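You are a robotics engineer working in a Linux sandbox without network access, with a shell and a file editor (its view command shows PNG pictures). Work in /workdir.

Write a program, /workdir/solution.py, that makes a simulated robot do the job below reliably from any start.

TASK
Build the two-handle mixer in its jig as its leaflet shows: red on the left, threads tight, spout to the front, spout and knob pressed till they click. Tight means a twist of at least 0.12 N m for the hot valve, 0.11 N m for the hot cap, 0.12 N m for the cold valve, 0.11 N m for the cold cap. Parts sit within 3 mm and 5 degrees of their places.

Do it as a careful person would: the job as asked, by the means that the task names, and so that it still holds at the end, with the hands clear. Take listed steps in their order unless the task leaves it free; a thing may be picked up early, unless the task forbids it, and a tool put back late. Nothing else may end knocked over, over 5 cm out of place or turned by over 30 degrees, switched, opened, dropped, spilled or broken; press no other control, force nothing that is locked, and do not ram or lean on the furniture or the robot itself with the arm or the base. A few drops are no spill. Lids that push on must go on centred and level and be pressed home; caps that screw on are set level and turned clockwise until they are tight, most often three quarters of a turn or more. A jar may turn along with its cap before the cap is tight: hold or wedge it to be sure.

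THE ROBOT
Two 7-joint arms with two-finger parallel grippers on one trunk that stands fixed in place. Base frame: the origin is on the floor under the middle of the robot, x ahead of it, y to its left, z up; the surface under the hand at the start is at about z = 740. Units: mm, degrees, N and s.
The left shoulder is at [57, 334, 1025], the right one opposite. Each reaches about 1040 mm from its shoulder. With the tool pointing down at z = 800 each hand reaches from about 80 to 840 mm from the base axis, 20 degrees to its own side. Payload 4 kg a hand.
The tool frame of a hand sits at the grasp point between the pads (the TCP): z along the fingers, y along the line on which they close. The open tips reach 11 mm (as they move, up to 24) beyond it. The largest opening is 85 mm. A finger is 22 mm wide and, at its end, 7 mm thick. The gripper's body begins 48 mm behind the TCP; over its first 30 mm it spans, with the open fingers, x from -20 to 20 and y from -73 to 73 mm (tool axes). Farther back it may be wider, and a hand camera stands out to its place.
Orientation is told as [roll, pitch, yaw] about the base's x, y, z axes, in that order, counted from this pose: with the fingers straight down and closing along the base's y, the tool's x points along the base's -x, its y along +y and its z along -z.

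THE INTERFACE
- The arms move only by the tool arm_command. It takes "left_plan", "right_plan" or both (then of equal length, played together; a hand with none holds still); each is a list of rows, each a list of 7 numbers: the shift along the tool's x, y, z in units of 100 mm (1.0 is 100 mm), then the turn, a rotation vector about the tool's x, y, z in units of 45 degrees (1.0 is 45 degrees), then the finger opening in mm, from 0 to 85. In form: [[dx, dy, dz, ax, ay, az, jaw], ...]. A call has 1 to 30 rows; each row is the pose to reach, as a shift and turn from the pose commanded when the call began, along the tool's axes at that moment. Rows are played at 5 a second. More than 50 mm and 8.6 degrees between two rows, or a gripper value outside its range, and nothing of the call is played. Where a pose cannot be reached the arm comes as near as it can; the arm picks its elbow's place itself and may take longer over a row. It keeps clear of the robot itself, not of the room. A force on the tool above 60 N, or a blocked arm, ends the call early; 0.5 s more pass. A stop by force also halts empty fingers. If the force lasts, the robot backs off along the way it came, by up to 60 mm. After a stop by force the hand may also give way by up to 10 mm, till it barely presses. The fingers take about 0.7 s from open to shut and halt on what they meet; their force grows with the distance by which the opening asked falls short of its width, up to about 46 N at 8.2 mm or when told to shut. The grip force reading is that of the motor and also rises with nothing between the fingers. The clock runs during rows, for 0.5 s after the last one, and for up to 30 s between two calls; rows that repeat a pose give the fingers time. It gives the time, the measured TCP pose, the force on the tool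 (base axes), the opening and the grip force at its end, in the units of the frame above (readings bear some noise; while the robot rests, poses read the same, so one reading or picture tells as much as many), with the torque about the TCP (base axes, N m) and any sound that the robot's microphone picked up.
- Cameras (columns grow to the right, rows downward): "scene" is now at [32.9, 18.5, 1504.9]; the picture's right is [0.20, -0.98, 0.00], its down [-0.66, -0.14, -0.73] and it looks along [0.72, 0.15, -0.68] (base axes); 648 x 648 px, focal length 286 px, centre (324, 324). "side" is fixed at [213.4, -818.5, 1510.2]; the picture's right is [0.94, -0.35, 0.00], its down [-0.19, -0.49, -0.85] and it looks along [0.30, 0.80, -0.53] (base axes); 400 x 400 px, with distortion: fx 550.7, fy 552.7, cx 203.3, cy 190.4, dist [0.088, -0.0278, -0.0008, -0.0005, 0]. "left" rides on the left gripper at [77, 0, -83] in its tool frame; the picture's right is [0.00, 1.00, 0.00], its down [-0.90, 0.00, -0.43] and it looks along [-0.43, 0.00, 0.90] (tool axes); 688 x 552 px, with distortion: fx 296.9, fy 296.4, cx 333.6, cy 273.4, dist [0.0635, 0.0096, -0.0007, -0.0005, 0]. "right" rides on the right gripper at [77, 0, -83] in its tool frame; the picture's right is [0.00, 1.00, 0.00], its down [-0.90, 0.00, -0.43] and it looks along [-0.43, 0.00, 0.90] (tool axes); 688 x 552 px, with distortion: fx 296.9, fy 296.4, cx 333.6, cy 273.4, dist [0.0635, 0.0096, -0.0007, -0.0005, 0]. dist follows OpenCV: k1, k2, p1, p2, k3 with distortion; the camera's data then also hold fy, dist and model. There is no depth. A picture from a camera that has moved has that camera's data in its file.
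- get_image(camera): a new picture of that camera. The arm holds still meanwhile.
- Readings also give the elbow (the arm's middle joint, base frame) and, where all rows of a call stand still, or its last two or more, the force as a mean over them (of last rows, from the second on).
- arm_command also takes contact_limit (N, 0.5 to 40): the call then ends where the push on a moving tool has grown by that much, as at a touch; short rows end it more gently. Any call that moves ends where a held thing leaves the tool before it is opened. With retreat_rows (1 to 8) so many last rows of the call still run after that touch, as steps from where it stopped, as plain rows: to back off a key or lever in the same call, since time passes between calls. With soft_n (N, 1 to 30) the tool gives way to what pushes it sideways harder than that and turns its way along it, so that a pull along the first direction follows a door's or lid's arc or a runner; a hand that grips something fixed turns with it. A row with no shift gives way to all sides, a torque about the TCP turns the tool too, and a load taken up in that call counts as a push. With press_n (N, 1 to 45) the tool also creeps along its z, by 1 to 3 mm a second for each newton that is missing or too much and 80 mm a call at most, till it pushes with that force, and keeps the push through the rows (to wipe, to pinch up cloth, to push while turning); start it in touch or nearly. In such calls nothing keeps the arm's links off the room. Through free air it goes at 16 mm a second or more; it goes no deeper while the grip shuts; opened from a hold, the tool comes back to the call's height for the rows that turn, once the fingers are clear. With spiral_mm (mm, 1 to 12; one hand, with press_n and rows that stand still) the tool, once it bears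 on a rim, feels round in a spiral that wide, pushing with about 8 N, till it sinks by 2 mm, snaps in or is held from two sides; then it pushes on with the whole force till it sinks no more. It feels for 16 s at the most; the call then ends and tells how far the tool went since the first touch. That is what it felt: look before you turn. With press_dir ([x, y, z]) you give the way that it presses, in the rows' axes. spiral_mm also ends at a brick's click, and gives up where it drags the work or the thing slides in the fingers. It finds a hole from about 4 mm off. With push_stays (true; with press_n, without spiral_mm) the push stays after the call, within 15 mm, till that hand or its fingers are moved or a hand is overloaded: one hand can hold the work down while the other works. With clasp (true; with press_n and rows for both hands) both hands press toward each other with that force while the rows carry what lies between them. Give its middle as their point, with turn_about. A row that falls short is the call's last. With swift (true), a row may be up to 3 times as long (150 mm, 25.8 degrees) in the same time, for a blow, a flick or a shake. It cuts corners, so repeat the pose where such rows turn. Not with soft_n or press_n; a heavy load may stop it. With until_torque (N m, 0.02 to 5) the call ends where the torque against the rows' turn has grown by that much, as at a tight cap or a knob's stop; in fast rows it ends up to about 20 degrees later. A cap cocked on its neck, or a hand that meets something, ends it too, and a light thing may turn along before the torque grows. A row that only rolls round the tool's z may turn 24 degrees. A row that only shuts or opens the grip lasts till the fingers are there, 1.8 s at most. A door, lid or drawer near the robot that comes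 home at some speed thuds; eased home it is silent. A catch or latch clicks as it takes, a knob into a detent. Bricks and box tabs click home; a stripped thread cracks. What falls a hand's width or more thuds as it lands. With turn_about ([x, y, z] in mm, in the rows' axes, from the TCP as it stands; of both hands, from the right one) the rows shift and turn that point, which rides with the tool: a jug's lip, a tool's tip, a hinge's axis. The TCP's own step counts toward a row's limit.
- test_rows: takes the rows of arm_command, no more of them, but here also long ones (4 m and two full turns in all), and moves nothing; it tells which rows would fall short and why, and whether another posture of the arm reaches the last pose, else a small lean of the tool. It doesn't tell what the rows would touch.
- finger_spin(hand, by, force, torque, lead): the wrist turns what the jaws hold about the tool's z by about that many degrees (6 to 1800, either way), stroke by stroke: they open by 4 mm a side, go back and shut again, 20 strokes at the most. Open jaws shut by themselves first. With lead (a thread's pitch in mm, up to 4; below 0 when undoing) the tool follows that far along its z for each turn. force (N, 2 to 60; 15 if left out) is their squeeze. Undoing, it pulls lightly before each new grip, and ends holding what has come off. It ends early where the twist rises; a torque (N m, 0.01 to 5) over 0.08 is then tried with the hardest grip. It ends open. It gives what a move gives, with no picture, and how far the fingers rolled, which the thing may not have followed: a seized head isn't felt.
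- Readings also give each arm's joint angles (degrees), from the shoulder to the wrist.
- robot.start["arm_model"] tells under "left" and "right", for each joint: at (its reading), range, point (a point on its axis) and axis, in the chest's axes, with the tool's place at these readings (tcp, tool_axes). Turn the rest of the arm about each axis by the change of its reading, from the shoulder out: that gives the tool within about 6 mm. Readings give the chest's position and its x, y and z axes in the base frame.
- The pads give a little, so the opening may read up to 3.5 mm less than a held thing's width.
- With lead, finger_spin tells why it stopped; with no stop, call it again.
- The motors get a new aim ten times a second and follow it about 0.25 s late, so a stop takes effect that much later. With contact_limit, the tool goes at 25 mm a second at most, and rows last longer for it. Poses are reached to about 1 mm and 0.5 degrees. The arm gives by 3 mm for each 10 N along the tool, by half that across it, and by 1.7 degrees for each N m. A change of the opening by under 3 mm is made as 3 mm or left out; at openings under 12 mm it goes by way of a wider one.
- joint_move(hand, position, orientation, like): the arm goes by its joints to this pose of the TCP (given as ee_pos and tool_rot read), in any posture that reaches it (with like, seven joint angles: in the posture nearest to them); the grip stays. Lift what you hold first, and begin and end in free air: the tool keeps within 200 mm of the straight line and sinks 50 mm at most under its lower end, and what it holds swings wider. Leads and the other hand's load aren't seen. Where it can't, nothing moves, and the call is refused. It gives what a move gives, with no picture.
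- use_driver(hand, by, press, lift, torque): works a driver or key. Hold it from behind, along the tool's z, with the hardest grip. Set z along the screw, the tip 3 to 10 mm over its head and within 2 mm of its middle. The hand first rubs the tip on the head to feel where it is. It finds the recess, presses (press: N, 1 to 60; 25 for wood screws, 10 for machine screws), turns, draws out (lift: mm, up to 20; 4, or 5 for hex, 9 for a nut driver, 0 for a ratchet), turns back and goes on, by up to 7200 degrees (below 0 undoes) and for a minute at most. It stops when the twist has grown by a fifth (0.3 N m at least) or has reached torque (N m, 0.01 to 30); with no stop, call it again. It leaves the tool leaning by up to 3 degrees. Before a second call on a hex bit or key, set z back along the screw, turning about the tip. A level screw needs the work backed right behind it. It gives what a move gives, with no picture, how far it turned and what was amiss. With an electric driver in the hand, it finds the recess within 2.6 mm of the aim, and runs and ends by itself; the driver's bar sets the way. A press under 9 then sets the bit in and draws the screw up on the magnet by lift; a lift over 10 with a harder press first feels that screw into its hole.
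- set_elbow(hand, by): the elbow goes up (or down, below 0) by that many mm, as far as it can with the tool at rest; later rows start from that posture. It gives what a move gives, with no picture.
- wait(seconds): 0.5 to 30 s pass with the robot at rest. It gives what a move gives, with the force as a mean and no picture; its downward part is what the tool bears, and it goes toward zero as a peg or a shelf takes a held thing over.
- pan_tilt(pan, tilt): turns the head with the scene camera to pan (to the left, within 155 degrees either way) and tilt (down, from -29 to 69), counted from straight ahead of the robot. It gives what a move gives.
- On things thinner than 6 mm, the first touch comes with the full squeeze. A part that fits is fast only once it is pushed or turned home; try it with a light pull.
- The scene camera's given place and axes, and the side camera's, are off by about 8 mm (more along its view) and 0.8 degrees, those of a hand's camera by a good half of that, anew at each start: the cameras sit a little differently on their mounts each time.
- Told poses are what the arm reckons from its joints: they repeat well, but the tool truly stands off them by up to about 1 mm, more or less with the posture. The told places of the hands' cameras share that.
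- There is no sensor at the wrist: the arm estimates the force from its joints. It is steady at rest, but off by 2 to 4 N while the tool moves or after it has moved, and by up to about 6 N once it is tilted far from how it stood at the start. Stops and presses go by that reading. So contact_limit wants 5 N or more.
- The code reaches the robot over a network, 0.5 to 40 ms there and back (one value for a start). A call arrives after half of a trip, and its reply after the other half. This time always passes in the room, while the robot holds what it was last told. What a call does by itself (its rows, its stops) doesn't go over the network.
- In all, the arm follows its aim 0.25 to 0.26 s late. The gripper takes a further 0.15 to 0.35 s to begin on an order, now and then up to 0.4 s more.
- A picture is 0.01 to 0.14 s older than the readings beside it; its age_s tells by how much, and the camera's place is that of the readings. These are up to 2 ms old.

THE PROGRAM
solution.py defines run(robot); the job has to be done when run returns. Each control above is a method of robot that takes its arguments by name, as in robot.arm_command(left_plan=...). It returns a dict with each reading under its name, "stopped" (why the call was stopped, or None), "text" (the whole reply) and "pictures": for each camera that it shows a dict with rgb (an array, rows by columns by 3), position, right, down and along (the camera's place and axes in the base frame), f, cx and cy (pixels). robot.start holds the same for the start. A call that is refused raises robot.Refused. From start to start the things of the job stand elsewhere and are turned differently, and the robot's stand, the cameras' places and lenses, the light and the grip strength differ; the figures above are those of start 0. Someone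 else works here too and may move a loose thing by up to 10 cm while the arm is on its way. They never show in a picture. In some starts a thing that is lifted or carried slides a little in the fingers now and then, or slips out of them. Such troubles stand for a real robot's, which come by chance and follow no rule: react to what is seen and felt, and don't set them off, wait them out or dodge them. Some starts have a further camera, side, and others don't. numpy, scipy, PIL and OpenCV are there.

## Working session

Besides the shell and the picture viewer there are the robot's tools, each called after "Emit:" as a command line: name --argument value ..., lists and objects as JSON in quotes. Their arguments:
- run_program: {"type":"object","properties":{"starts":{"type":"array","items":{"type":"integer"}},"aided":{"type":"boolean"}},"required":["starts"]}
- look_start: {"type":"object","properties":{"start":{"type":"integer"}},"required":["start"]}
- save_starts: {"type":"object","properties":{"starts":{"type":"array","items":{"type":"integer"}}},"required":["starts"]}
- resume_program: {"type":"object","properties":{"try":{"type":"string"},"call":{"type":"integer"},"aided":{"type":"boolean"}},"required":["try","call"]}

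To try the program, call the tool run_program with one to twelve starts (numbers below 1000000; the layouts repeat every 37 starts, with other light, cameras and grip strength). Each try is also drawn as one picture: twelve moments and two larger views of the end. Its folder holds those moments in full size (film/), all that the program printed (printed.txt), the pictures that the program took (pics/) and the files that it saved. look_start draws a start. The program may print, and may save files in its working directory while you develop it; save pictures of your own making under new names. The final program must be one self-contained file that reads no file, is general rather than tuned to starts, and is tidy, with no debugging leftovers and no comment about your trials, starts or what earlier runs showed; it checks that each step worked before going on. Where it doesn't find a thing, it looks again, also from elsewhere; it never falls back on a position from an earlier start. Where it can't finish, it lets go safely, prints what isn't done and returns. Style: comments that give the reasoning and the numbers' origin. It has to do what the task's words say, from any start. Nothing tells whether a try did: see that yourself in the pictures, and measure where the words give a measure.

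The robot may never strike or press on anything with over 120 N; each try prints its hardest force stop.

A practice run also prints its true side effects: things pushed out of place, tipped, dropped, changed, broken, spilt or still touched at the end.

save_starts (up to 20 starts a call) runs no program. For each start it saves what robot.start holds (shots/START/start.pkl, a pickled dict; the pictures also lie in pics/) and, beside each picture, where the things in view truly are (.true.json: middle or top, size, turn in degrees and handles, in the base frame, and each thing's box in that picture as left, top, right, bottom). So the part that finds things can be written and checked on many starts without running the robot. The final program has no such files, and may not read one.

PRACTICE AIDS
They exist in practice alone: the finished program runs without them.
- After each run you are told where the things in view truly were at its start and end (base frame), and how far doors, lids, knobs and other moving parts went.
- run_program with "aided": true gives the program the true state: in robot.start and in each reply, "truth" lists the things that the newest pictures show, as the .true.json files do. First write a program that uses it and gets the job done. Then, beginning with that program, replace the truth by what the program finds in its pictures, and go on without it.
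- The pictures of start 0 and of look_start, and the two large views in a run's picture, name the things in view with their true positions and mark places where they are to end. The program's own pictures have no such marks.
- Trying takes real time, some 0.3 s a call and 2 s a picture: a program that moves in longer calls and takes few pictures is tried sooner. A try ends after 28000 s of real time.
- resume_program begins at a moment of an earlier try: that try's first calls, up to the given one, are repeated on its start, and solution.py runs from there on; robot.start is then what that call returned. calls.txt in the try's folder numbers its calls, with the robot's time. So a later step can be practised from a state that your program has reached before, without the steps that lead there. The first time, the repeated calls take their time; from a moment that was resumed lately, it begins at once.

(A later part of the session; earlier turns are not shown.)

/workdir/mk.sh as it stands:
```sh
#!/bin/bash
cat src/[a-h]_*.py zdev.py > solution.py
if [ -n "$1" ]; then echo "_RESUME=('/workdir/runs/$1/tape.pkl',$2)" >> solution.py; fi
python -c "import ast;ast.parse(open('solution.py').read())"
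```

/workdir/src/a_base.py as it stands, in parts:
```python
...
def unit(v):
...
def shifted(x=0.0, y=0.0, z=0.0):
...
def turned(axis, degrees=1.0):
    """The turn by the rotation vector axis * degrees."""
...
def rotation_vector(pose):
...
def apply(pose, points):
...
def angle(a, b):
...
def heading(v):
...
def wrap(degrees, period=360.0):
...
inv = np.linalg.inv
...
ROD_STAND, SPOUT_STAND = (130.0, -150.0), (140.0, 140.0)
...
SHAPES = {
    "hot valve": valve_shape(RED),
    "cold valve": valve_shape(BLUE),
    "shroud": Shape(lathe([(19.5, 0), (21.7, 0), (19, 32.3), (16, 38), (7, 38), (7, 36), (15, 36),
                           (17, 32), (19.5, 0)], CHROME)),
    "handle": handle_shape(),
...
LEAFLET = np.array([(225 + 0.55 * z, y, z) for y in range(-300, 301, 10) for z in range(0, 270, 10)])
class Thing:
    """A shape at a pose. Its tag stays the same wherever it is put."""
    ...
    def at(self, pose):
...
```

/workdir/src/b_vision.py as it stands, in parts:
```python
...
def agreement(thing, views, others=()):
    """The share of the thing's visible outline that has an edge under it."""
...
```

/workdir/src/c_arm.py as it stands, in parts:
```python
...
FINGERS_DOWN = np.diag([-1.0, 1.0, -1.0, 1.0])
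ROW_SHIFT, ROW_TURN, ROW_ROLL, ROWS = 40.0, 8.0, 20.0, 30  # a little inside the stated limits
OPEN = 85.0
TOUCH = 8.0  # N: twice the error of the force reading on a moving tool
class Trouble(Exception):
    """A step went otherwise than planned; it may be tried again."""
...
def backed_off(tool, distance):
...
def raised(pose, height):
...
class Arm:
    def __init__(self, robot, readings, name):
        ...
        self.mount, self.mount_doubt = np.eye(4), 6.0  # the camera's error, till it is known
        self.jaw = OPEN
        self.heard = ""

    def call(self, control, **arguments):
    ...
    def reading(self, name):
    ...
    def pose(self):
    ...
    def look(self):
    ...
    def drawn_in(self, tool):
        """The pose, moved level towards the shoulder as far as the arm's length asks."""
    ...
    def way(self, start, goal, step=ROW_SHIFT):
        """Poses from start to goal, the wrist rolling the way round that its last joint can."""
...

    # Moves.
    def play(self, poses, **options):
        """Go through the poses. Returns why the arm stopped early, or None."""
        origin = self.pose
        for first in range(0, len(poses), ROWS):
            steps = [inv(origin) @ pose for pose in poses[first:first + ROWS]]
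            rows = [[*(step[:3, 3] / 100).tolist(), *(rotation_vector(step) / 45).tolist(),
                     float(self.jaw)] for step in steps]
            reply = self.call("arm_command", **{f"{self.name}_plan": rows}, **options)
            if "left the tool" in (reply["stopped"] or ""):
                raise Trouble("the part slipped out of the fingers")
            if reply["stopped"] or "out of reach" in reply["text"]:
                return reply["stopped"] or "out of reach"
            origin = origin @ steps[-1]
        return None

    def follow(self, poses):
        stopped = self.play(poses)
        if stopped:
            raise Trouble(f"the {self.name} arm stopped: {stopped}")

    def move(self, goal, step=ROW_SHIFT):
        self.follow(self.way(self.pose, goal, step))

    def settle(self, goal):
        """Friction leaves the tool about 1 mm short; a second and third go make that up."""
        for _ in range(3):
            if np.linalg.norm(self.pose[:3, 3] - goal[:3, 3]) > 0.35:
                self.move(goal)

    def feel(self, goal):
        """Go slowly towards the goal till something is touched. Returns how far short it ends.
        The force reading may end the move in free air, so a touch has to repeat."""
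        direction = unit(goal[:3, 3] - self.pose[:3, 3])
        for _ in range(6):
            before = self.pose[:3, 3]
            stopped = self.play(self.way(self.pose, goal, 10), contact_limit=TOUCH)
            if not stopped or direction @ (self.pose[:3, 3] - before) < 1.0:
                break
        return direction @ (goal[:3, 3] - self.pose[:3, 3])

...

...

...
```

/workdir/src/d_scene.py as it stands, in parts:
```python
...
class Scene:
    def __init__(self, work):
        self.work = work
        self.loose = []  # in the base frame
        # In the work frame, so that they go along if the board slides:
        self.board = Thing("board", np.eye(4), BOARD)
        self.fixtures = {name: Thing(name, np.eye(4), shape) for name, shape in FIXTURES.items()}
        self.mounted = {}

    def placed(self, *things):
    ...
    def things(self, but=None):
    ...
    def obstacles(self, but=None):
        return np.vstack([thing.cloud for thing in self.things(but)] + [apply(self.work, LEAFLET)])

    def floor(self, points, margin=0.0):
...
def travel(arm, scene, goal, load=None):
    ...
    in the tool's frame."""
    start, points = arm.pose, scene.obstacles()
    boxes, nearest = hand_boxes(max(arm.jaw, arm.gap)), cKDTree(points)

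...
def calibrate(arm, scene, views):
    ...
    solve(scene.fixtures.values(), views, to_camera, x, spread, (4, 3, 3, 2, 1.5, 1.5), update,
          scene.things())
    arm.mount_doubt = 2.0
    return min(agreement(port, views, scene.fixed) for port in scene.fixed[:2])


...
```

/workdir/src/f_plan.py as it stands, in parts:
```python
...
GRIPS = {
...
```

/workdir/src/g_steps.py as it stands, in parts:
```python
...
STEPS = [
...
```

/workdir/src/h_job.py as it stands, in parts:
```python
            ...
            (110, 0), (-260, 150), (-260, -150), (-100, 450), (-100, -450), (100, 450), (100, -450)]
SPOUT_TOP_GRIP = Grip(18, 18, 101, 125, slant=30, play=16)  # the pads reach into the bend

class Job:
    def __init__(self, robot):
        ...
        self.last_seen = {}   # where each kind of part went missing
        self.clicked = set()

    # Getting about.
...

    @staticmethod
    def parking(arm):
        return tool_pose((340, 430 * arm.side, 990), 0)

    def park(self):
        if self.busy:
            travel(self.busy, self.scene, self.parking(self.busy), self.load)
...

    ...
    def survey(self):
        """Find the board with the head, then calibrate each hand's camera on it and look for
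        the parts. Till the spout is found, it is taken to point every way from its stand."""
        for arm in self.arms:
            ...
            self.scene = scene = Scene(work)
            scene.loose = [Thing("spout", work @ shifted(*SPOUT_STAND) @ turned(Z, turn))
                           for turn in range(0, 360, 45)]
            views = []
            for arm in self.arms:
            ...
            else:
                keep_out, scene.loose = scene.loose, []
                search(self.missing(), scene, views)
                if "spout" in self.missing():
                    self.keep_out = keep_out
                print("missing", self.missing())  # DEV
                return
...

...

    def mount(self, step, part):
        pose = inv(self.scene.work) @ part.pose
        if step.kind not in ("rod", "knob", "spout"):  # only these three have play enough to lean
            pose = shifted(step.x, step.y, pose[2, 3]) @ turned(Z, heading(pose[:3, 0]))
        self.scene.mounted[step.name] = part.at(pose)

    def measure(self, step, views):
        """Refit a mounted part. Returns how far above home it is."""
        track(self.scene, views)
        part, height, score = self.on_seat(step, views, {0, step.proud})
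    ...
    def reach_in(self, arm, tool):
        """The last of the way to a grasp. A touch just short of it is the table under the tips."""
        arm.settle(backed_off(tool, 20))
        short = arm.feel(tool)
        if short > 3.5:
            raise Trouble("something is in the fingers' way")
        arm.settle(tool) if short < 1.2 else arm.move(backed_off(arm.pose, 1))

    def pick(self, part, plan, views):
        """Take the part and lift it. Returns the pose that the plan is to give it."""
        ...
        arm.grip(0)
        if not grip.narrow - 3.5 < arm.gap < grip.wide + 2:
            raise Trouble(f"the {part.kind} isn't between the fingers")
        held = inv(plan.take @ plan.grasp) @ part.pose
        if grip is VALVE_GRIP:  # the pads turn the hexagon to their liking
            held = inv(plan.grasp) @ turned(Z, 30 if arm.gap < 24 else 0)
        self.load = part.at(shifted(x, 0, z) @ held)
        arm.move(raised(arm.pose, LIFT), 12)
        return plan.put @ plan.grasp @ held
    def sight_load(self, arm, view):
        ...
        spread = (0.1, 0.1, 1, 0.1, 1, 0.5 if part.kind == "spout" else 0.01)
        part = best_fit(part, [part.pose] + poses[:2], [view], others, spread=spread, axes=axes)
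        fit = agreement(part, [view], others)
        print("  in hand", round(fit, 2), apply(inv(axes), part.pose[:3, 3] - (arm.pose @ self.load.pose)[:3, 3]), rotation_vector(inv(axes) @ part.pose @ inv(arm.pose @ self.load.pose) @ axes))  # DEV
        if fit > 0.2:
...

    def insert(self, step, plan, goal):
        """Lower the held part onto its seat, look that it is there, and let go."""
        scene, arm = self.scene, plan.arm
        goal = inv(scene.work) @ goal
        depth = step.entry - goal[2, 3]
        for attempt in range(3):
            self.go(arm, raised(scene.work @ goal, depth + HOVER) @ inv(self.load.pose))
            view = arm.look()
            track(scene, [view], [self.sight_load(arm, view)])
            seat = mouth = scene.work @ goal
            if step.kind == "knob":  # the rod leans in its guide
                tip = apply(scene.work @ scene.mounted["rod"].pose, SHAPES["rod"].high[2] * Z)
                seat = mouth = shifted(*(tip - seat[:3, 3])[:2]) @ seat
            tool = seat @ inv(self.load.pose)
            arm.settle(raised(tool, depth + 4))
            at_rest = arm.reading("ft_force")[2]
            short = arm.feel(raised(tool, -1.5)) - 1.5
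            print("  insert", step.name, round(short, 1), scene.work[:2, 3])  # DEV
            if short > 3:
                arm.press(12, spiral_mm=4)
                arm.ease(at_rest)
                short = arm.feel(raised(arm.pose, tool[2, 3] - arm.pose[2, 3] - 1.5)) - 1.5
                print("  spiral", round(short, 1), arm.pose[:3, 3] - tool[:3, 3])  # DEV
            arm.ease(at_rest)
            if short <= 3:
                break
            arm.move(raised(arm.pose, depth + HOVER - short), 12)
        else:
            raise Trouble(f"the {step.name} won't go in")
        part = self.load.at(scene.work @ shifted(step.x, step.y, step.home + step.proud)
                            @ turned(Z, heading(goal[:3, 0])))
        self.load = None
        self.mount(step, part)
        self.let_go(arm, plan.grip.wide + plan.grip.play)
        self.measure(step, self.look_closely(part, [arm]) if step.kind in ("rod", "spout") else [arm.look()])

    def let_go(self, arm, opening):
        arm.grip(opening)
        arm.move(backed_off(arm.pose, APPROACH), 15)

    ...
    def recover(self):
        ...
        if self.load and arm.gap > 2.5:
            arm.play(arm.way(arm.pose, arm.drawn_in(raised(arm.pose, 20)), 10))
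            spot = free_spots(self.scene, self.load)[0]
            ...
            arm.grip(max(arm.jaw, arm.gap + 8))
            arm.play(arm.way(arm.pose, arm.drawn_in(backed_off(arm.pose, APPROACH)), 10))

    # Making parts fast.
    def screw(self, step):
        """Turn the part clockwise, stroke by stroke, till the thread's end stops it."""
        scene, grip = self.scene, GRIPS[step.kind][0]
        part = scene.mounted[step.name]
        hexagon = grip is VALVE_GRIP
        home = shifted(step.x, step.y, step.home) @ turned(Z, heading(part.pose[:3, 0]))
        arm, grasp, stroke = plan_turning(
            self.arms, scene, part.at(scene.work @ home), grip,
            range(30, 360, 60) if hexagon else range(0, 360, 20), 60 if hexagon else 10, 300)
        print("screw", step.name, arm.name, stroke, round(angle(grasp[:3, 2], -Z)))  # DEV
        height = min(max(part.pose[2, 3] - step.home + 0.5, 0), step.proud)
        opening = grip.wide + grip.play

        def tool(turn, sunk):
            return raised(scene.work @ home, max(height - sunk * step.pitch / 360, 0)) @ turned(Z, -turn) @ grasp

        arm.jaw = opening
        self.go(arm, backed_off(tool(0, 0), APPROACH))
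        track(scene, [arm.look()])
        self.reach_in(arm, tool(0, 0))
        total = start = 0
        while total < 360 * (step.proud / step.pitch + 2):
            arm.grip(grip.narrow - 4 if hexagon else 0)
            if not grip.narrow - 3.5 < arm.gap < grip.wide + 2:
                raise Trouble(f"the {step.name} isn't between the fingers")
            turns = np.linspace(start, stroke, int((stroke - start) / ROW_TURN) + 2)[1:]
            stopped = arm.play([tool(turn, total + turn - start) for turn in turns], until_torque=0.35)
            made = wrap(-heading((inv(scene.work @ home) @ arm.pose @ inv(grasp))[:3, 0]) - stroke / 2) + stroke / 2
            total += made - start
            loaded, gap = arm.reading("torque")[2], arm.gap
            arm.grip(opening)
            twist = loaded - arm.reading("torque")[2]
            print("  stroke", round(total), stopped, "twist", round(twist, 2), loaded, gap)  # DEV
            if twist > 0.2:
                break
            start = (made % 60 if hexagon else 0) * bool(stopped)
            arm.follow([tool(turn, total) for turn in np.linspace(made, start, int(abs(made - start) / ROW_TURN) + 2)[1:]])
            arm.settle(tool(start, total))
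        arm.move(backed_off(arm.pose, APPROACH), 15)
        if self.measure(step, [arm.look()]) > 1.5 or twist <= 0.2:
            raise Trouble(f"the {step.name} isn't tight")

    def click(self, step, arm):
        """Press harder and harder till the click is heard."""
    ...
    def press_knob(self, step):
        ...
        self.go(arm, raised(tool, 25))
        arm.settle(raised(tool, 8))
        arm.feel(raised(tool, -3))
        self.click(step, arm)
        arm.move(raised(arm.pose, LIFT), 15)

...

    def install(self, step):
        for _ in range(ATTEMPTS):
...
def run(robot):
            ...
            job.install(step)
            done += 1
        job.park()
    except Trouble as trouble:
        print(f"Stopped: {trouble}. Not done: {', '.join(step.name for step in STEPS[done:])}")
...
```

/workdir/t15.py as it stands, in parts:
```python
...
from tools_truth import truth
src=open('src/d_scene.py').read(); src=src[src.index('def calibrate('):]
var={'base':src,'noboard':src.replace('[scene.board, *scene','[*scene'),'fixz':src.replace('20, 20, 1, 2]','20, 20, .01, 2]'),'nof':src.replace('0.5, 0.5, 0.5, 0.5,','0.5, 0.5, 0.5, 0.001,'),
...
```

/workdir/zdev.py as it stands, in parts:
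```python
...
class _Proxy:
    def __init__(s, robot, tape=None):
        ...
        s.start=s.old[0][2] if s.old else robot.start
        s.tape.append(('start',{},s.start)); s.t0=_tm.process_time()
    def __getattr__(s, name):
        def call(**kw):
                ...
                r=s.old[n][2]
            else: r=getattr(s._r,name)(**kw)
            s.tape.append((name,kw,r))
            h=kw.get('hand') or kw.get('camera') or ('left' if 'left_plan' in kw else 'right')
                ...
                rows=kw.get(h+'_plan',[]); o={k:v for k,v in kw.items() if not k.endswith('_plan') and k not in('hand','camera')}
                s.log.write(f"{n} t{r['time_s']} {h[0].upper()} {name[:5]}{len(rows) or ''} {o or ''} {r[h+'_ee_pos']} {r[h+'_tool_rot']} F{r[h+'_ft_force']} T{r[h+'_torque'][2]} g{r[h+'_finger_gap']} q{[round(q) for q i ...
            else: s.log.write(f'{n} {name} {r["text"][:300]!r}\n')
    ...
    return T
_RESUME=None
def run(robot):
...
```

```bash
cd /workdir; sed -n 81,948p runs/019_start0/log.txt | grep '^#' | sed 's/stopped in row \([0-9]*\).*measured one/STOP\1/' | awk '{printf "%s | ", $0} NR%3==0{print ""}' | sed 's/#   stroke//g; s/twist/t/g' | cut -c1-200 | head -50; python - <<'E'
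import pickle,re,collections
T=pickle.load(open('/workdir/v/t019.pkl','rb'))
c=collections.Counter()
for n,k,r in T:
    for l in r['text'].split('\n'):
        if not l.startswith(('left_','right_','time_s','chest','head pan')) and 'joints allow' not in l: c[re.sub(r'[-\d.]+','#',l)]+=1
for l,n in c.most_common(): print(n,l)
E
```

```text
 300 None t -0.04 -0.17 22.1 |  600 None t -0.05 -0.08 22.1 |  899 None t 0.07 0.04 22.1 | 
 1090 STOP25 t 0.02 -0.08 23.7 |  1380 None t -0.03 -0.12 22.1 |  1391 STOP3 t 0.05 -0.13 23.7 | 
 1394 STOP2 t 0.01 -0.06 24.0 |  1681 None t -0.11 -0.24 22.4 |  1687 STOP3 t 0.07 -0.15 22.7 | 
 1690 STOP2 t 0.14 0.06 23.7 |  1693 STOP2 t 0.03 0.01 24.0 |  1697 STOP2 t -0.02 -0.15 24.3 | 
 1702 STOP3 t -0.08 -0.17 24.8 |  1745 STOP7 t 0.11 0.09 22.4 |  1808 STOP10 t 0.09 -0.04 23.2 | 
# measure hot valve 0.1 0.6 tilt 0.1 yaw -11.6 [650.5 150.5] | # hot valve: the hot valve isn't tight | # screw hot valve left 300 0 | 
 3 STOP2 t 0.09 -0.06 22.7 |  8 STOP2 t 0.1 0.2 23.7 |  11 STOP2 t 0.01 -0.17 24.0 | 
 13 STOP2 t 0.0 -0.06 24.3 |  300 None t 0.17 0.21 22.1 |  303 STOP2 t 0.1 -0.01 22.4 | 
 310 STOP3 t 0.05 -0.08 23.7 |  313 STOP2 t 0.01 -0.07 24.3 |  318 STOP3 t -0.08 -0.25 24.8 | 
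 320 STOP2 t -0.1 -0.2 24.8 |  327 STOP3 t -0.19 -0.21 25.3 |  363 STOP7 t 0.14 0.15 22.4 | 
 366 STOP2 t 0.08 0.05 23.2 |  660 None t 0.07 0.05 22.1 |  664 STOP2 t 0.18 0.02 22.7 | 
 666 STOP2 t 0.13 0.1 23.2 |  668 STOP2 t 0.05 -0.05 23.7 |  960 None t 0.12 0.0 22.1 | 
 963 STOP2 t 0.29 0.17 22.7 | # measure hot valve 0.2 0.57 tilt 0.1 yaw -11.6 [650.3 150.3] | # plan cold valve True left 2.8 [585.4  10.6 784.7] 0 lean 0 0 | 
#   before 0.68 [-0.1 -0.   0.3] | #   in hand 0.58 [ 1.4 -0.3 -2. ] [ 0.1 -1.6  0. ] | #   insert cold valve 1.1 [650.2 150.4] | 
# measure cold valve 4.9 0.61 tilt 0.0 yaw 40.4 [650.5 150.6] | # screw cold valve left 300 0 |  300 None t -0.05 -0.13 22.1 | 
 599 None t -0.03 0.0 22.1 |  899 None t 0.02 -0.04 22.1 |  1082 STOP24 t 0.13 -0.08 22.4 | 
 1272 STOP26 t 0.02 0.06 24.0 |  1275 STOP2 t 0.02 0.05 24.3 |  1277 STOP2 t -0.06 -0.14 24.8 | 
 1281 STOP2 t -0.07 -0.11 25.3 |  1321 STOP7 t 0.17 0.09 22.4 |  1325 STOP2 t 0.09 -0.09 22.7 | 
 1329 STOP2 t 0.02 -0.15 23.7 |  1332 STOP2 t 0.03 -0.17 24.0 |  1390 STOP9 t 0.16 -0.08 24.0 | 
 1446 STOP9 t 0.19 0.06 23.2 |  1450 STOP2 t 0.09 -0.07 23.7 |  1452 STOP2 t -0.09 -0.25 24.0 | 
 1455 STOP2 t 0.04 -0.15 24.3 |  1457 STOP2 t 0.05 0.05 24.8 |  1503 STOP8 t 0.16 0.09 22.7 | 
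 1742 STOP3 t 0.09 -0.12 22.4 |  1878 STOP18 t -0.08 -0.1 24.8 | # measure cold valve -1.7 0.68 tilt 0.0 yaw 40.7 [650.3 150.5] | 
# cold valve: the cold valve isn't tight | # screw cold valve left 300 0 |  6 STOP3 t 0.09 -0.06 22.7 | 
 9 STOP2 t 0.05 -0.05 23.7 |  12 STOP2 t 0.03 -0.06 24.0 |  13 STOP2 t 0.04 -0.15 24.0 | 
 16 STOP2 t 0.07 -0.06 24.3 |  300 None t 0.02 -0.21 22.1 |  304 STOP2 t 0.12 -0.07 22.4 | 
 366 STOP10 t 0.13 0.06 22.7 |  371 STOP3 t 0.04 -0.15 24.0 |  379 STOP3 t -0.07 -0.19 24.8 | 
 436 STOP8 t -0.02 -0.08 24.3 |  721 None t 0.07 -0.11 22.1 |  723 STOP2 t 0.18 0.1 22.4 | 
 727 STOP2 t 0.04 -0.11 23.2 |  730 STOP2 t 0.04 0.0 23.7 |  733 STOP2 t 0.05 -0.16 24.0 | 
 735 STOP2 t 0.02 -0.22 24.3 |  737 STOP2 t -0.02 -0.13 24.3 |  739 STOP2 t -0.03 -0.17 24.8 | 
 1021 None t 0.07 -0.11 22.1 |  1027 STOP3 t 0.09 -0.08 23.2 |  1031 STOP2 t 0.07 -0.08 23.7 | 
 1036 STOP2 t -0.04 -0.22 24.3 |  1086 STOP8 t 0.14 -0.13 22.7 |  1381 None t -0.01 -0.19 22.1 | 
 1384 STOP2 t 0.11 -0.11 22.4 |  1388 STOP2 t 0.1 -0.07 23.2 |  1391 STOP2 t 0.05 -0.13 23.7 | 
 1395 STOP2 t 0.04 -0.13 24.3 |  1397 STOP2 t 0.01 -0.07 24.3 |  1400 STOP2 t -0.04 -0.17 24.8 | 
 1443 STOP6 t -0.06 -0.14 22.1 |  1445 STOP2 t 0.13 0.01 22.4 |  1450 STOP3 t 0.2 0.05 23.7 | 
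 1453 STOP2 t 0.03 -0.12 24.0 |  1456 STOP2 t -0.02 -0.21 24.3 |  1459 STOP2 t -0.03 -0.2 24.8 | 
 1462 STOP2 t -0.05 -0.27 24.8 |  1505 STOP7 t -0.01 -0.19 22.7 |  1522 STOP3 t -0.12 -0.27 24.8 | 
 1577 STOP8 t -0.06 -0.11 24.3 |  1580 STOP2 t -0.06 -0.14 24.8 |  1585 STOP2 t -0.1 -0.27 25.3 | 
 1628 STOP7 t 0.09 -0.06 23.2 |  1921 None t 0.06 -0.16 22.1 | # measure cold valve -0.8 0.64 tilt 0.0 yaw 38.5 [651.  150.5] | 
# cold valve: the cold valve isn't tight | # screw cold valve left 300 0 |  3 STOP2 t 0.17 -0.05 22.7 | 
 300 None t 0.22 0.18 22.1 | # measure cold valve -0.4 0.61 tilt 0.0 yaw 39.6 [651.3 150.8] | 
1460 stopped in row # (left hand): the torque grew by the amount asked; the commanded pose is now the measured one
82 taken
4 stopped in row # (left hand): the force on the tool changed by as much as was asked; the commanded pose now lies on the row's line, as far along as the tool got
2 the left tool went since the first touch: [#, #, #]
2 stopped in row # (left hand): it sank and bears again, or is held from two sides; the commanded pose is now the measured one
```

```bash
cd /workdir; sed -n '985,1005p;1052,1065p' runs/019_start0/log.txt | sed 's/ q\[.*\] e\[[^]]*\]//' | cut -c1-260
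```

```text
850 t1287.8 L arm_c1  [585.5,-64.2,805.4] [-0.2,-0.1,-127.1] F[1.7,1.6,-1.1] T-0.07 g52.0 
851 t1288.5 L arm_c1  [585.4,-63.8,806.4] [-0.2,-0.1,-127.1] F[1.5,1.6,-0.5] T-0.11 g52.0 
852 t1290.0 L arm_c2 {'contact_limit': 8.0} [585.8,-64.3,786.3] [0.5,-0.2,-127.1] F[1.1,0.5,0.8] T0.0 g52.0 
853 t1291.8 L arm_c1  [586.0,-64.1,786.6] [0.6,-0.2,-127.1] F[1.2,1.2,1.3] T-0.01 g41.3 
854 t1293.0 L arm_c3  [586.1,-64.2,821.3] [0.5,-0.1,-127.1] F[-0.4,3.7,1.4] T-0.22 g41.3 
855 t1298.8 L arm_c26  [650.8,99.9,920.7] [0.0,-0.1,69.7] F[-1.2,1.5,-0.5] T-0.1 g41.3 
856 get_image 'taken'
#   in hand 0.69 [ 0.8 -0.1  0.2] [ 0.   0.2 -0. ]
857 t1299.8 L arm_c1  [651.1,98.3,914.5] [-0.1,-0.1,69.8] F[-0.3,0.6,-0.6] T-0.1 g41.3 
858 t1300.5 L arm_c1  [650.9,99.8,913.6] [0.0,-0.1,69.8] F[-2.6,1.8,-0.1] T-0.08 g41.3 
859 t1301.2 L arm_c1  [649.8,98.4,914.3] [0.1,-0.6,70.3] F[0.1,0.6,0.7] T-0.1 g41.3 
860 t1305.0 L arm_c8 {'contact_limit': 8.0} [650.0,98.5,846.1] [0.0,-0.1,69.8] F[-0.3,1.9,0.7] T-0.07 g41.3 ["stopped in row 8 (left hand): the force on the tool changed by as much as was asked; the commanded pose now lies on the row's line,as far along as th"
861 t1306.1 L arm_c1 {'contact_limit': 8.0} [650.2,98.5,846.2] [0.0,-0.1,69.7] F[-1.6,1.1,1.0] T-0.05 g41.3 ["stopped in row 1 (left hand): the force on the tool changed by as much as was asked; the commanded pose now lies on the row's line,as far along as th"
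#   insert cold shroud 5.1 [651.1 150.9]
862 t1314.8 L arm_c6 {'press_n': 12,'press_dir': [0.0017453283658983088,0.0,0.9999984769132877],'spiral_mm': 4} [649.0,98.8,842.5] [-0.2,-0.3,69.9] F[-0.3,1.0,0.4] T-0.13 g41.3 ['the left tool went since the first touch: [-1.5,0.4,-3.7]','stopped in row 6 (lef
863 t1315.5 L arm_c1 {'contact_limit': 8.0} [649.1,98.8,842.5] [-0.2,-0.3,69.9] F[-2.0,1.9,4.6] T-0.13 g41.3 
#   spiral 1.4 [-1.5 -0.3  1.4]
864 t1317.1 L arm_c1  [649.1,98.8,842.5] [-0.2,-0.3,69.8] F[-0.4,1.3,0.1] T-0.12 g52.0 
865 t1318.2 L arm_c3  [648.7,98.2,880.2] [-0.2,-0.3,69.8] F[0.3,0.5,-1.1] T-0.24 g52.0 
866 get_image 'taken'
# measure cold shroud 1.2 0.5 tilt 0.1 yaw -0.8 [650.9 150.5]
#   in hand 0.35 [-0.  -0.1 -0.7] [ 0.   0.1 -0. ]
906 t1372.2 L arm_c1  [651.4,98.4,907.0] [0.2,0.0,135.0] F[-0.8,2.2,-0.6] T-0.09 g32.0 
907 t1372.9 L arm_c1  [651.5,98.1,906.3] [-0.1,-0.3,134.5] F[-0.1,0.1,-1.2] T-0.14 g32.0 
908 t1373.6 L arm_c1  [651.7,99.1,907.3] [0.0,-0.2,135.2] F[0.1,1.3,-0.9] T-0.15 g32.0 
909 t1375.3 L arm_c4 {'contact_limit': 8.0} [651.2,99.3,891.3] [0.1,-0.3,135.2] F[-1.2,2.4,0.2] T-0.09 g32.0 ["stopped in row 4 (left hand): the force on the tool changed by as much as was asked; the commanded pose now lies on the row's line,as far along as th
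910 t1376.4 L arm_c2 {'contact_limit': 8.0} [650.9,99.6,891.3] [0.1,0.4,134.7] F[-0.9,2.0,-0.8] T-0.15 g32.0 ["stopped in row 2 (left hand): the force on the tool changed by as much as was asked; the commanded pose now lies on the row's line,as far along as th
#   insert cold handle 17.2 [650.9 150.6]
911 t1379.6 L arm_c6 {'press_n': 12,'press_dir': [-0.0069812602979615525,-0.0017452858334771773,0.999974107655799],'spiral_mm': 4} [649.9,99.9,872.6] [-0.2,0.3,134.7] F[-0.5,1.1,0.1] T-0.14 g32.0 ['the left tool went since the first touch: [-1.1,0.2,-18.4]','s
912 t1380.4 L arm_c1 {'contact_limit': 8.0} [649.9,99.9,872.6] [-0.2,0.3,134.7] F[-0.5,1.2,0.1] T-0.16 g32.0 
#   spiral -1.5 [-1.6  1.1 -1.5]
913 t1382.3 L arm_c1  [650.6,99.7,871.9] [-0.2,0.3,134.7] F[-0.6,2.1,-0.9] T-0.21 g48.3 
914 t1383.4 L arm_c3  [650.4,99.7,912.4] [-0.2,0.3,134.7] F[-1.8,3.1,-0.7] T-0.41 g48.3 
915 get_image 'taken'
# measure cold handle 0.7 0.53 tilt 0.0 yaw -0.9 [650.6 150.8]
```

```bash
cd /workdir; cp -r src v/src_019; python - <<'E'
import re
def sub(fn, old, new, count=1):
    s=open(fn).read()
    assert old in s, (fn, old[:60])
    open(fn,'w').write(s.replace(old,new) if count==0 else s.replace(old,new,count))
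f='src/c_arm.py'
sub(f,"ROW_SHIFT, ROW_TURN, ROW_ROLL, ROWS = 40.0, 8.0, 20.0, 30  # a little inside the stated limits","ROW_SHIFT, ROW_TURN, ROWS = 40.0, 8.0, 30  # a little inside the stated limits")
sub(f,"""        self.jaw = OPEN
        self.heard = ""
""","""        self.aim, self.jaw = self.pose, OPEN  # what the arm was told last; rows count from there
        self.heard = ""
""")
s=open(f).read()
s=s[:s.index("    # Moves.")]+'''    # Moves.
    def play(self, poses, **options):
        """Go through the poses. Returns why the arm stopped early, or None."""
        for first in range(0, len(poses), ROWS):
            steps = [inv(self.aim) @ pose for pose in poses[first:first + ROWS]]
            rows = [[*(step[:3, 3] / 100).tolist(), *(rotation_vector(step) / 45).tolist(),
                     float(self.jaw)] for step in steps]
            reply = self.call("arm_command", **{f"{self.name}_plan": rows}, **options)
            stopped = reply["stopped"] or ("out of reach" if "out of reach" in reply["text"] else None)
            self.note_aim(self.aim @ steps[-1], stopped or "press_n" in options)
            if "left the tool" in (stopped or ""):
                raise Trouble("the part slipped out of the fingers")
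            if stopped:
                return stopped
        return None

    def note_aim(self, told, changed):
        """The tool ends at random within about 1 mm of its aim, so the readings correct the
        reckoned aim only little by little, unless the call has changed it."""
        off = inv(told) @ self.pose
        shift, turn = off[:3, 3], rotation_vector(off)
        share = 1 if changed or np.linalg.norm(shift) > 2.5 or np.linalg.norm(turn) > 1.5 else 0.25
        self.aim = told @ shifted(*share * shift) @ turned(turn, share)

    def follow(self, poses):
        stopped = self.play(poses)
        if stopped:
            raise Trouble(f"the {self.name} arm stopped: {stopped}")

    def move(self, goal, step=ROW_SHIFT):
        self.follow(self.way(self.aim, goal, step))

    def feel(self, goal):
        """Go slowly towards the goal till something is touched. Returns how far short it ends.
        The force reading may end the move in free air, so a touch has to repeat."""
        direction = unit(goal[:3, 3] - self.aim[:3, 3])
        for _ in range(6):
            before = self.pose[:3, 3]
            stopped = self.play(self.way(self.aim, goal, 10), contact_limit=TOUCH)
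            if not stopped or direction @ (self.pose[:3, 3] - before) < 1.0:
                break
        return direction @ (goal[:3, 3] - self.pose[:3, 3])

    def grip(self, jaw):
        self.jaw = min(jaw, OPEN)
        self.play([self.aim])

    def press(self, force, **options):
        """Push straight down with this force for a moment."""
        down = self.aim[:3, :3].T @ -Z
        return self.play([self.aim] * 6, press_n=force, press_dir=down.tolist(), **options)

    def ease(self, at_rest):
        """Take the push off, lest the arm spring forward when the fingers open. at_rest: the
        upward force read in free air. Under load the arm lags 0.55 mm for each newton."""
        for _ in range(3):
            push = self.reading("ft_force")[2] - at_rest
            if push > 4:
                self.move(raised(self.aim, 0.55 * push), 5)
                self.aim = self.pose
'''
open(f,'w').write(s)
f='src/d_scene.py'
sub(f,"    start, points = arm.pose, scene.obstacles()","    start, points = arm.aim, scene.obstacles()")
sub(f,"""        self.loose = []  # in the base frame
""","""        self.loose = []  # in the base frame
        # Till the tall spout is found, it is taken to point every way from its stand.
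        self.keep_out = [Thing("spout", work @ shifted(*SPOUT_STAND) @ turned(Z, turn))
                         for turn in range(0, 360, 45)]
""")
sub(f,"""        return np.vstack([thing.cloud for thing in self.things(but)] + [apply(self.work, LEAFLET)])
""","""        if any(thing.kind == "spout" for thing in self.loose):
            self.keep_out = []
        clouds = [thing.cloud for thing in self.things(but) + self.keep_out]
        return np.vstack(clouds + [apply(self.work, LEAFLET)])
""")
sub(f,"""          scene.things())
    arm.mount_doubt""","""          scene.fixed + scene.keep_out)
    arm.mount_doubt""")
f='src/h_job.py'
sub(f,'''        the parts. Till the spout is found, it is taken to point every way from its stand."""''','''        the parts."""''')
sub(f,"""            scene.loose = [Thing("spout", work @ shifted(*SPOUT_STAND) @ turned(Z, turn))
                           for turn in range(0, 360, 45)]
""","")
sub(f,"""                keep_out, scene.loose = scene.loose, []
                search(self.missing(), scene, views)
                if "spout" in self.missing():
                    self.keep_out = keep_out
""","""                search(self.missing(), scene, views)
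""")
sub(f,"""        arm.settle(backed_off(tool, 20))
        short = arm.feel(tool)
        if short > 3.5:
            raise Trouble("something is in the fingers' way")
        arm.settle(tool) if short < 1.2 else arm.move(backed_off(arm.pose, 1))
""","""        arm.move(backed_off(tool, 22))
        short = arm.feel(tool)
        if short > 3.5:
            raise Trouble("something is in the fingers' way")
        if short > 1.2:
            arm.move(backed_off(arm.aim, 1))
""")
sub(f,"""        held = inv(plan.take @ plan.grasp) @ part.pose
""","""        held = inv(plan.take @ plan.grasp) @ part.pose
        if part.kind == "handle":  # its arms centre it on the pads
            x = 0
""")
sub(f,"arm.move(raised(arm.pose, LIFT), 12)","arm.move(raised(arm.aim, LIFT), 12)")
sub(f,"arm.move(raised(arm.pose, LIFT), 15)","arm.move(raised(arm.aim, LIFT), 15)")
sub(f,"arm.move(backed_off(arm.pose, APPROACH), 15)","arm.move(backed_off(arm.aim, APPROACH), 15)",0)
sub(f,"arm.settle(raised(tool, depth + 4))","arm.move(raised(tool, depth + 4))")
sub(f,"arm.settle(raised(tool, 8))","arm.move(raised(tool, 8))")
sub(f,"seat = mouth = scene.work @ goal","seat = scene.work @ goal")
sub(f,"seat = mouth = shifted","seat = shifted")
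sub(f,"arm.way(arm.pose, arm.drawn_in(raised(arm.pose, 20)), 10)","arm.way(arm.aim, arm.drawn_in(raised(arm.aim, 20)), 10)")
sub(f,"arm.way(arm.pose, arm.drawn_in(backed_off(arm.pose, APPROACH)), 10)","arm.way(arm.aim, arm.drawn_in(backed_off(arm.aim, APPROACH)), 10)")
E
grep -n "settle" src/*.py
```

```text
src/h_job.py:332:            arm.settle(tool(start, total))
```

```bash
cd /workdir; cat > ed.py <<'E'
def sub(fn, old, new, count=1):
    fn='/workdir/src/'+fn if '/' not in fn else fn
    s=open(fn).read()
    assert old in s, (fn, old[:70])
    open(fn,'w').write(s.replace(old,new) if count==0 else s.replace(old,new,count))
def between(fn, a, b, new):
    fn='/workdir/src/'+fn if '/' not in fn else fn
    s=open(fn).read()
    i=s.index(a); j=s.index(b,i+1) if b else len(s)
    open(fn,'w').write(s[:i]+new+s[j:])
E
python - <<'E'
from ed import *
f='h_job.py'
sub(f,"""        self.clicked = set()
""","""        self.turned = {}      # how far each threaded part has been turned
        self.fast = set()     # the parts that are tight or have clicked
""")
sub(f,"self.clicked","self.fast",0)
between(f,"    def mount(self","    def measure(",'''    def mount(self, step, part):
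        """Only rod, knob and spout have play enough to lean."""
        pose = inv(self.scene.work) @ part.pose
        if step.kind not in ("rod", "knob", "spout"):
            pose = shifted(step.x, step.y) @ turned(Z, heading(pose[:3, 0]))
        pose[2, 3] = step.home + step.proud * (step.name not in self.fast)
        self.scene.mounted[step.name] = part.at(pose)

''')
sub(f,"""        part = best_fit(part, [part.pose] + poses[:2], [view], others, spread=spread, axes=axes)
        fit = agreement(part, [view], others)
""","""        fits = [best_fit(part, starts, [view], others, spread=spread, axes=axes)
                for starts in ([part.pose], poses[:2])]
        scores = [agreement(fit, [view], others) for fit in fits]
        slid = scores[1] > 1.15 * scores[0]  # one picture tells little along its line of sight
        part, fit = fits[int(slid)], scores[int(slid)]
        print("  scores", np.array(scores) * 100, fits[1].centre - fits[0].centre)  # DEV
""")
between(f,"    def insert(self","    def let_go(",'''    def insert(self, step, plan, goal):
        """Lower the held part onto its seat, let go, and look that it is there."""
        scene, arm = self.scene, plan.arm
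        goal, as_taken = inv(scene.work) @ goal, self.load.pose
        depth = step.entry - goal[2, 3]
        for _ in range(2):
            self.go(arm, raised(scene.work @ goal, depth + HOVER) @ inv(self.load.pose))
            view = arm.look()
            track(scene, [view], [self.sight_load(arm, view)])
            seat = scene.work @ goal
            if step.kind == "knob":  # the rod leans in its guide
                tip = apply(scene.work @ scene.mounted["rod"].pose, SHAPES["rod"].high[2] * Z)
                seat = shifted(*(tip - seat[:3, 3])[:2]) @ seat
            tool = seat @ inv(self.load.pose)
            beyond = 2 + max(seat[2, 3] - (tool @ as_taken)[2, 3], (tool @ as_taken)[2, 3] - seat[2, 3])
            arm.move(raised(tool, depth + 4))
            at_rest = arm.reading("ft_force")[2]
            short = arm.feel(raised(tool, -beyond)) - beyond
            print("  insert", step.name, round(short, 1), scene.work[:2, 3])  # DEV
            if short > 3:
                arm.press(12, spiral_mm=4)
                arm.ease(at_rest)
                short = arm.feel(raised(arm.aim, tool[2, 3] - beyond - arm.aim[2, 3])) - beyond
                print("  spiral", round(short, 1), arm.pose[:3, 3] - tool[:3, 3])  # DEV
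            arm.ease(at_rest)
            if short <= 3:
                break
            arm.move(raised(arm.aim, depth + HOVER - short), 12)
        else:
            raise Trouble(f"the {step.name} won't go in")
        part = self.load.at(scene.work @ shifted(step.x, step.y) @ turned(Z, heading(goal[:3, 0])))
        self.load = None
        self.mount(step, part)
        self.let_go(arm, plan.grip.wide + plan.grip.play)
        part, = scene.placed(scene.mounted[step.name])
        self.measure(step, self.look_closely(part, [arm]) if step.kind in ("rod", "spout") else [arm.look()])

''')
sub(f,"beyond = 2 + max(seat[2, 3] - (tool @ as_taken)[2, 3], (tool @ as_taken)[2, 3] - seat[2, 3])","beyond = 2 + max((tool @ as_taken)[2, 3] - seat[2, 3], 0)  # it may not have slid after all")
between(f,"    def screw(self","    def click(",'''    def screw(self, step):
        """Turn the part clockwise, stroke by stroke, till the thread's end stops it."""
        scene, grip = self.scene, GRIPS[step.kind][0]
        part = scene.mounted[step.name]
        hexagon = grip is VALVE_GRIP
        home = shifted(step.x, step.y, step.home) @ turned(Z, heading(part.pose[:3, 0]))
        arm, grasp, stroke = plan_turning(
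            self.arms, scene, part.at(scene.work @ home), grip,
            range(30, 360, 60) if hexagon else range(0, 360, 20), 60 if hexagon else 10, 300)
        print("screw", step.name, arm.name, stroke, round(angle(grasp[:3, 2], -Z)))  # DEV
        opening, length = grip.wide + grip.play, 360 * step.proud / step.pitch
        total, stops, tight = self.turned.get(step.name, 0), [], False
        most = max(total, length) + 360

        def tool(turn, total):
            return raised(scene.work @ home, max(1 - total / length, 0) * step.proud) @ turned(Z, -turn) @ grasp

        def between(start, end):
            return np.linspace(start, end, int(abs(end - start) / ROW_TURN) + 2)[1:]

        arm.jaw = opening
        self.go(arm, backed_off(tool(0, total), APPROACH))
        track(scene, [arm.look()])
        self.reach_in(arm, tool(0, total))
        while True:
            # With this squeeze the pads slip on a cap, or ride up a hexagon's corners, at about
            # 0.3 N m: well over what is asked, and too little to harm a thread.
            arm.grip(grip.narrow - 4 if hexagon else 0)
            self.check_grip(arm, grip, step.name)
            width, made = arm.gap, 0
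            while made < stroke - 5 and not tight:
                stopped = arm.play([tool(turn, total + turn) for turn in between(made, stroke)],
                                   until_torque=TWIST)
                across = (inv(scene.work @ home) @ arm.pose @ inv(grasp))[:3, 0]
                made = wrap(-heading(across) - stroke / 2) + stroke / 2
                print("  stroke", round(total + made), (stopped or "")[:60], width, arm.gap)  # DEV
                if stopped and "torque" not in stopped:
                    raise Trouble(f"the {arm.name} arm stopped: {stopped}")
                # The joints' friction may end a stroke too, but it doesn't pry the fingers
                # apart, nor does it three times in a row.
                stops += [total + made] * bool(stopped)
                tight = bool(stopped) and (hexagon and arm.gap > width + 1
                                           or len(stops) > 2 and stops[-1] - stops[-3] < 70)
            total = self.turned[step.name] = total + made
            arm.grip(opening)
            if tight or total > most:
                break
            arm.follow([tool(turn, total) for turn in between(made, 0)])
        arm.move(backed_off(arm.aim, APPROACH), 15)
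        # If the stop didn't come where the thread ends, the part's height has to tell.
        if not (tight and abs(total - length) < 120):
            part, = scene.placed(scene.mounted[step.name])
            if self.measure(step, self.look_closely(part, [arm])) > 1.2:
                raise Trouble(f"the {step.name} isn't tight")
        self.fast.add(step.name)
        self.mount(step, *scene.placed(scene.mounted[step.name]))

''')
sub(f,"""        if not grip.narrow - 3.5 < arm.gap < grip.wide + 2:
            raise Trouble(f"the {part.kind} isn't between the fingers")
""","""        self.check_grip(arm, grip, part.kind)
""")
sub(f,"""        if not grip.narrow - 3.5 < arm.gap < grip.wide + 2:
            raise Trouble("the spout isn't between the fingers")
""","""        self.check_grip(arm, grip, step.name)
""")
sub(f,"    def pick(self",'''    @staticmethod
    def check_grip(arm, grip, name):
        if not grip.narrow - 3.5 < arm.gap < grip.wide + 2:  # the pads give by up to 3.5 mm
            raise Trouble(f"the {name} isn't between the fingers")

    def pick(self''')
sub(f,"SPOUT_TOP_GRIP =","TWIST = 0.35  # N m: the torque reading wanders by up to 0.3 while the wrist turns\nSPOUT_TOP_GRIP =")
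sub(f,"""    def install(self, step):""",'''    def inspect(self):
        """A last look at all that shows of the mixer."""
        views = self.look_at(apply(self.scene.work, 110 * Z), 130, 4)
        for step in STEPS[2:]:
            self.measure(step, views)

    def install(self, step):''')
sub(f,"""            done += 1
        job.park()""","""            done += 1
        job.inspect()
        job.park()""")
f='/workdir/zdev.py'
sub(f,"            else: r=getattr(s._r,name)(**kw)\n","""            else:
                if s.now>_BUDGET: raise RuntimeError('budget')
                r=getattr(s._r,name)(**kw)
            s.now=r.get('time_s',s.now)
""")
sub(f,"s.t0=_tm.process_time()","s.t0=_tm.process_time(); s.now=0")
sub(f,"_RESUME=None","_RESUME=None; _BUDGET=1300")
sub(f,"""f"{n} t{r['time_s']} {h""","""f"{n} t{r['time_s']} w{_tm.time()-s.w0:.0f} {h""")
sub(f,"s.now=0","s.now=0; s.w0=_tm.time()")
E
./mk.sh
```

```text
(no output)
```

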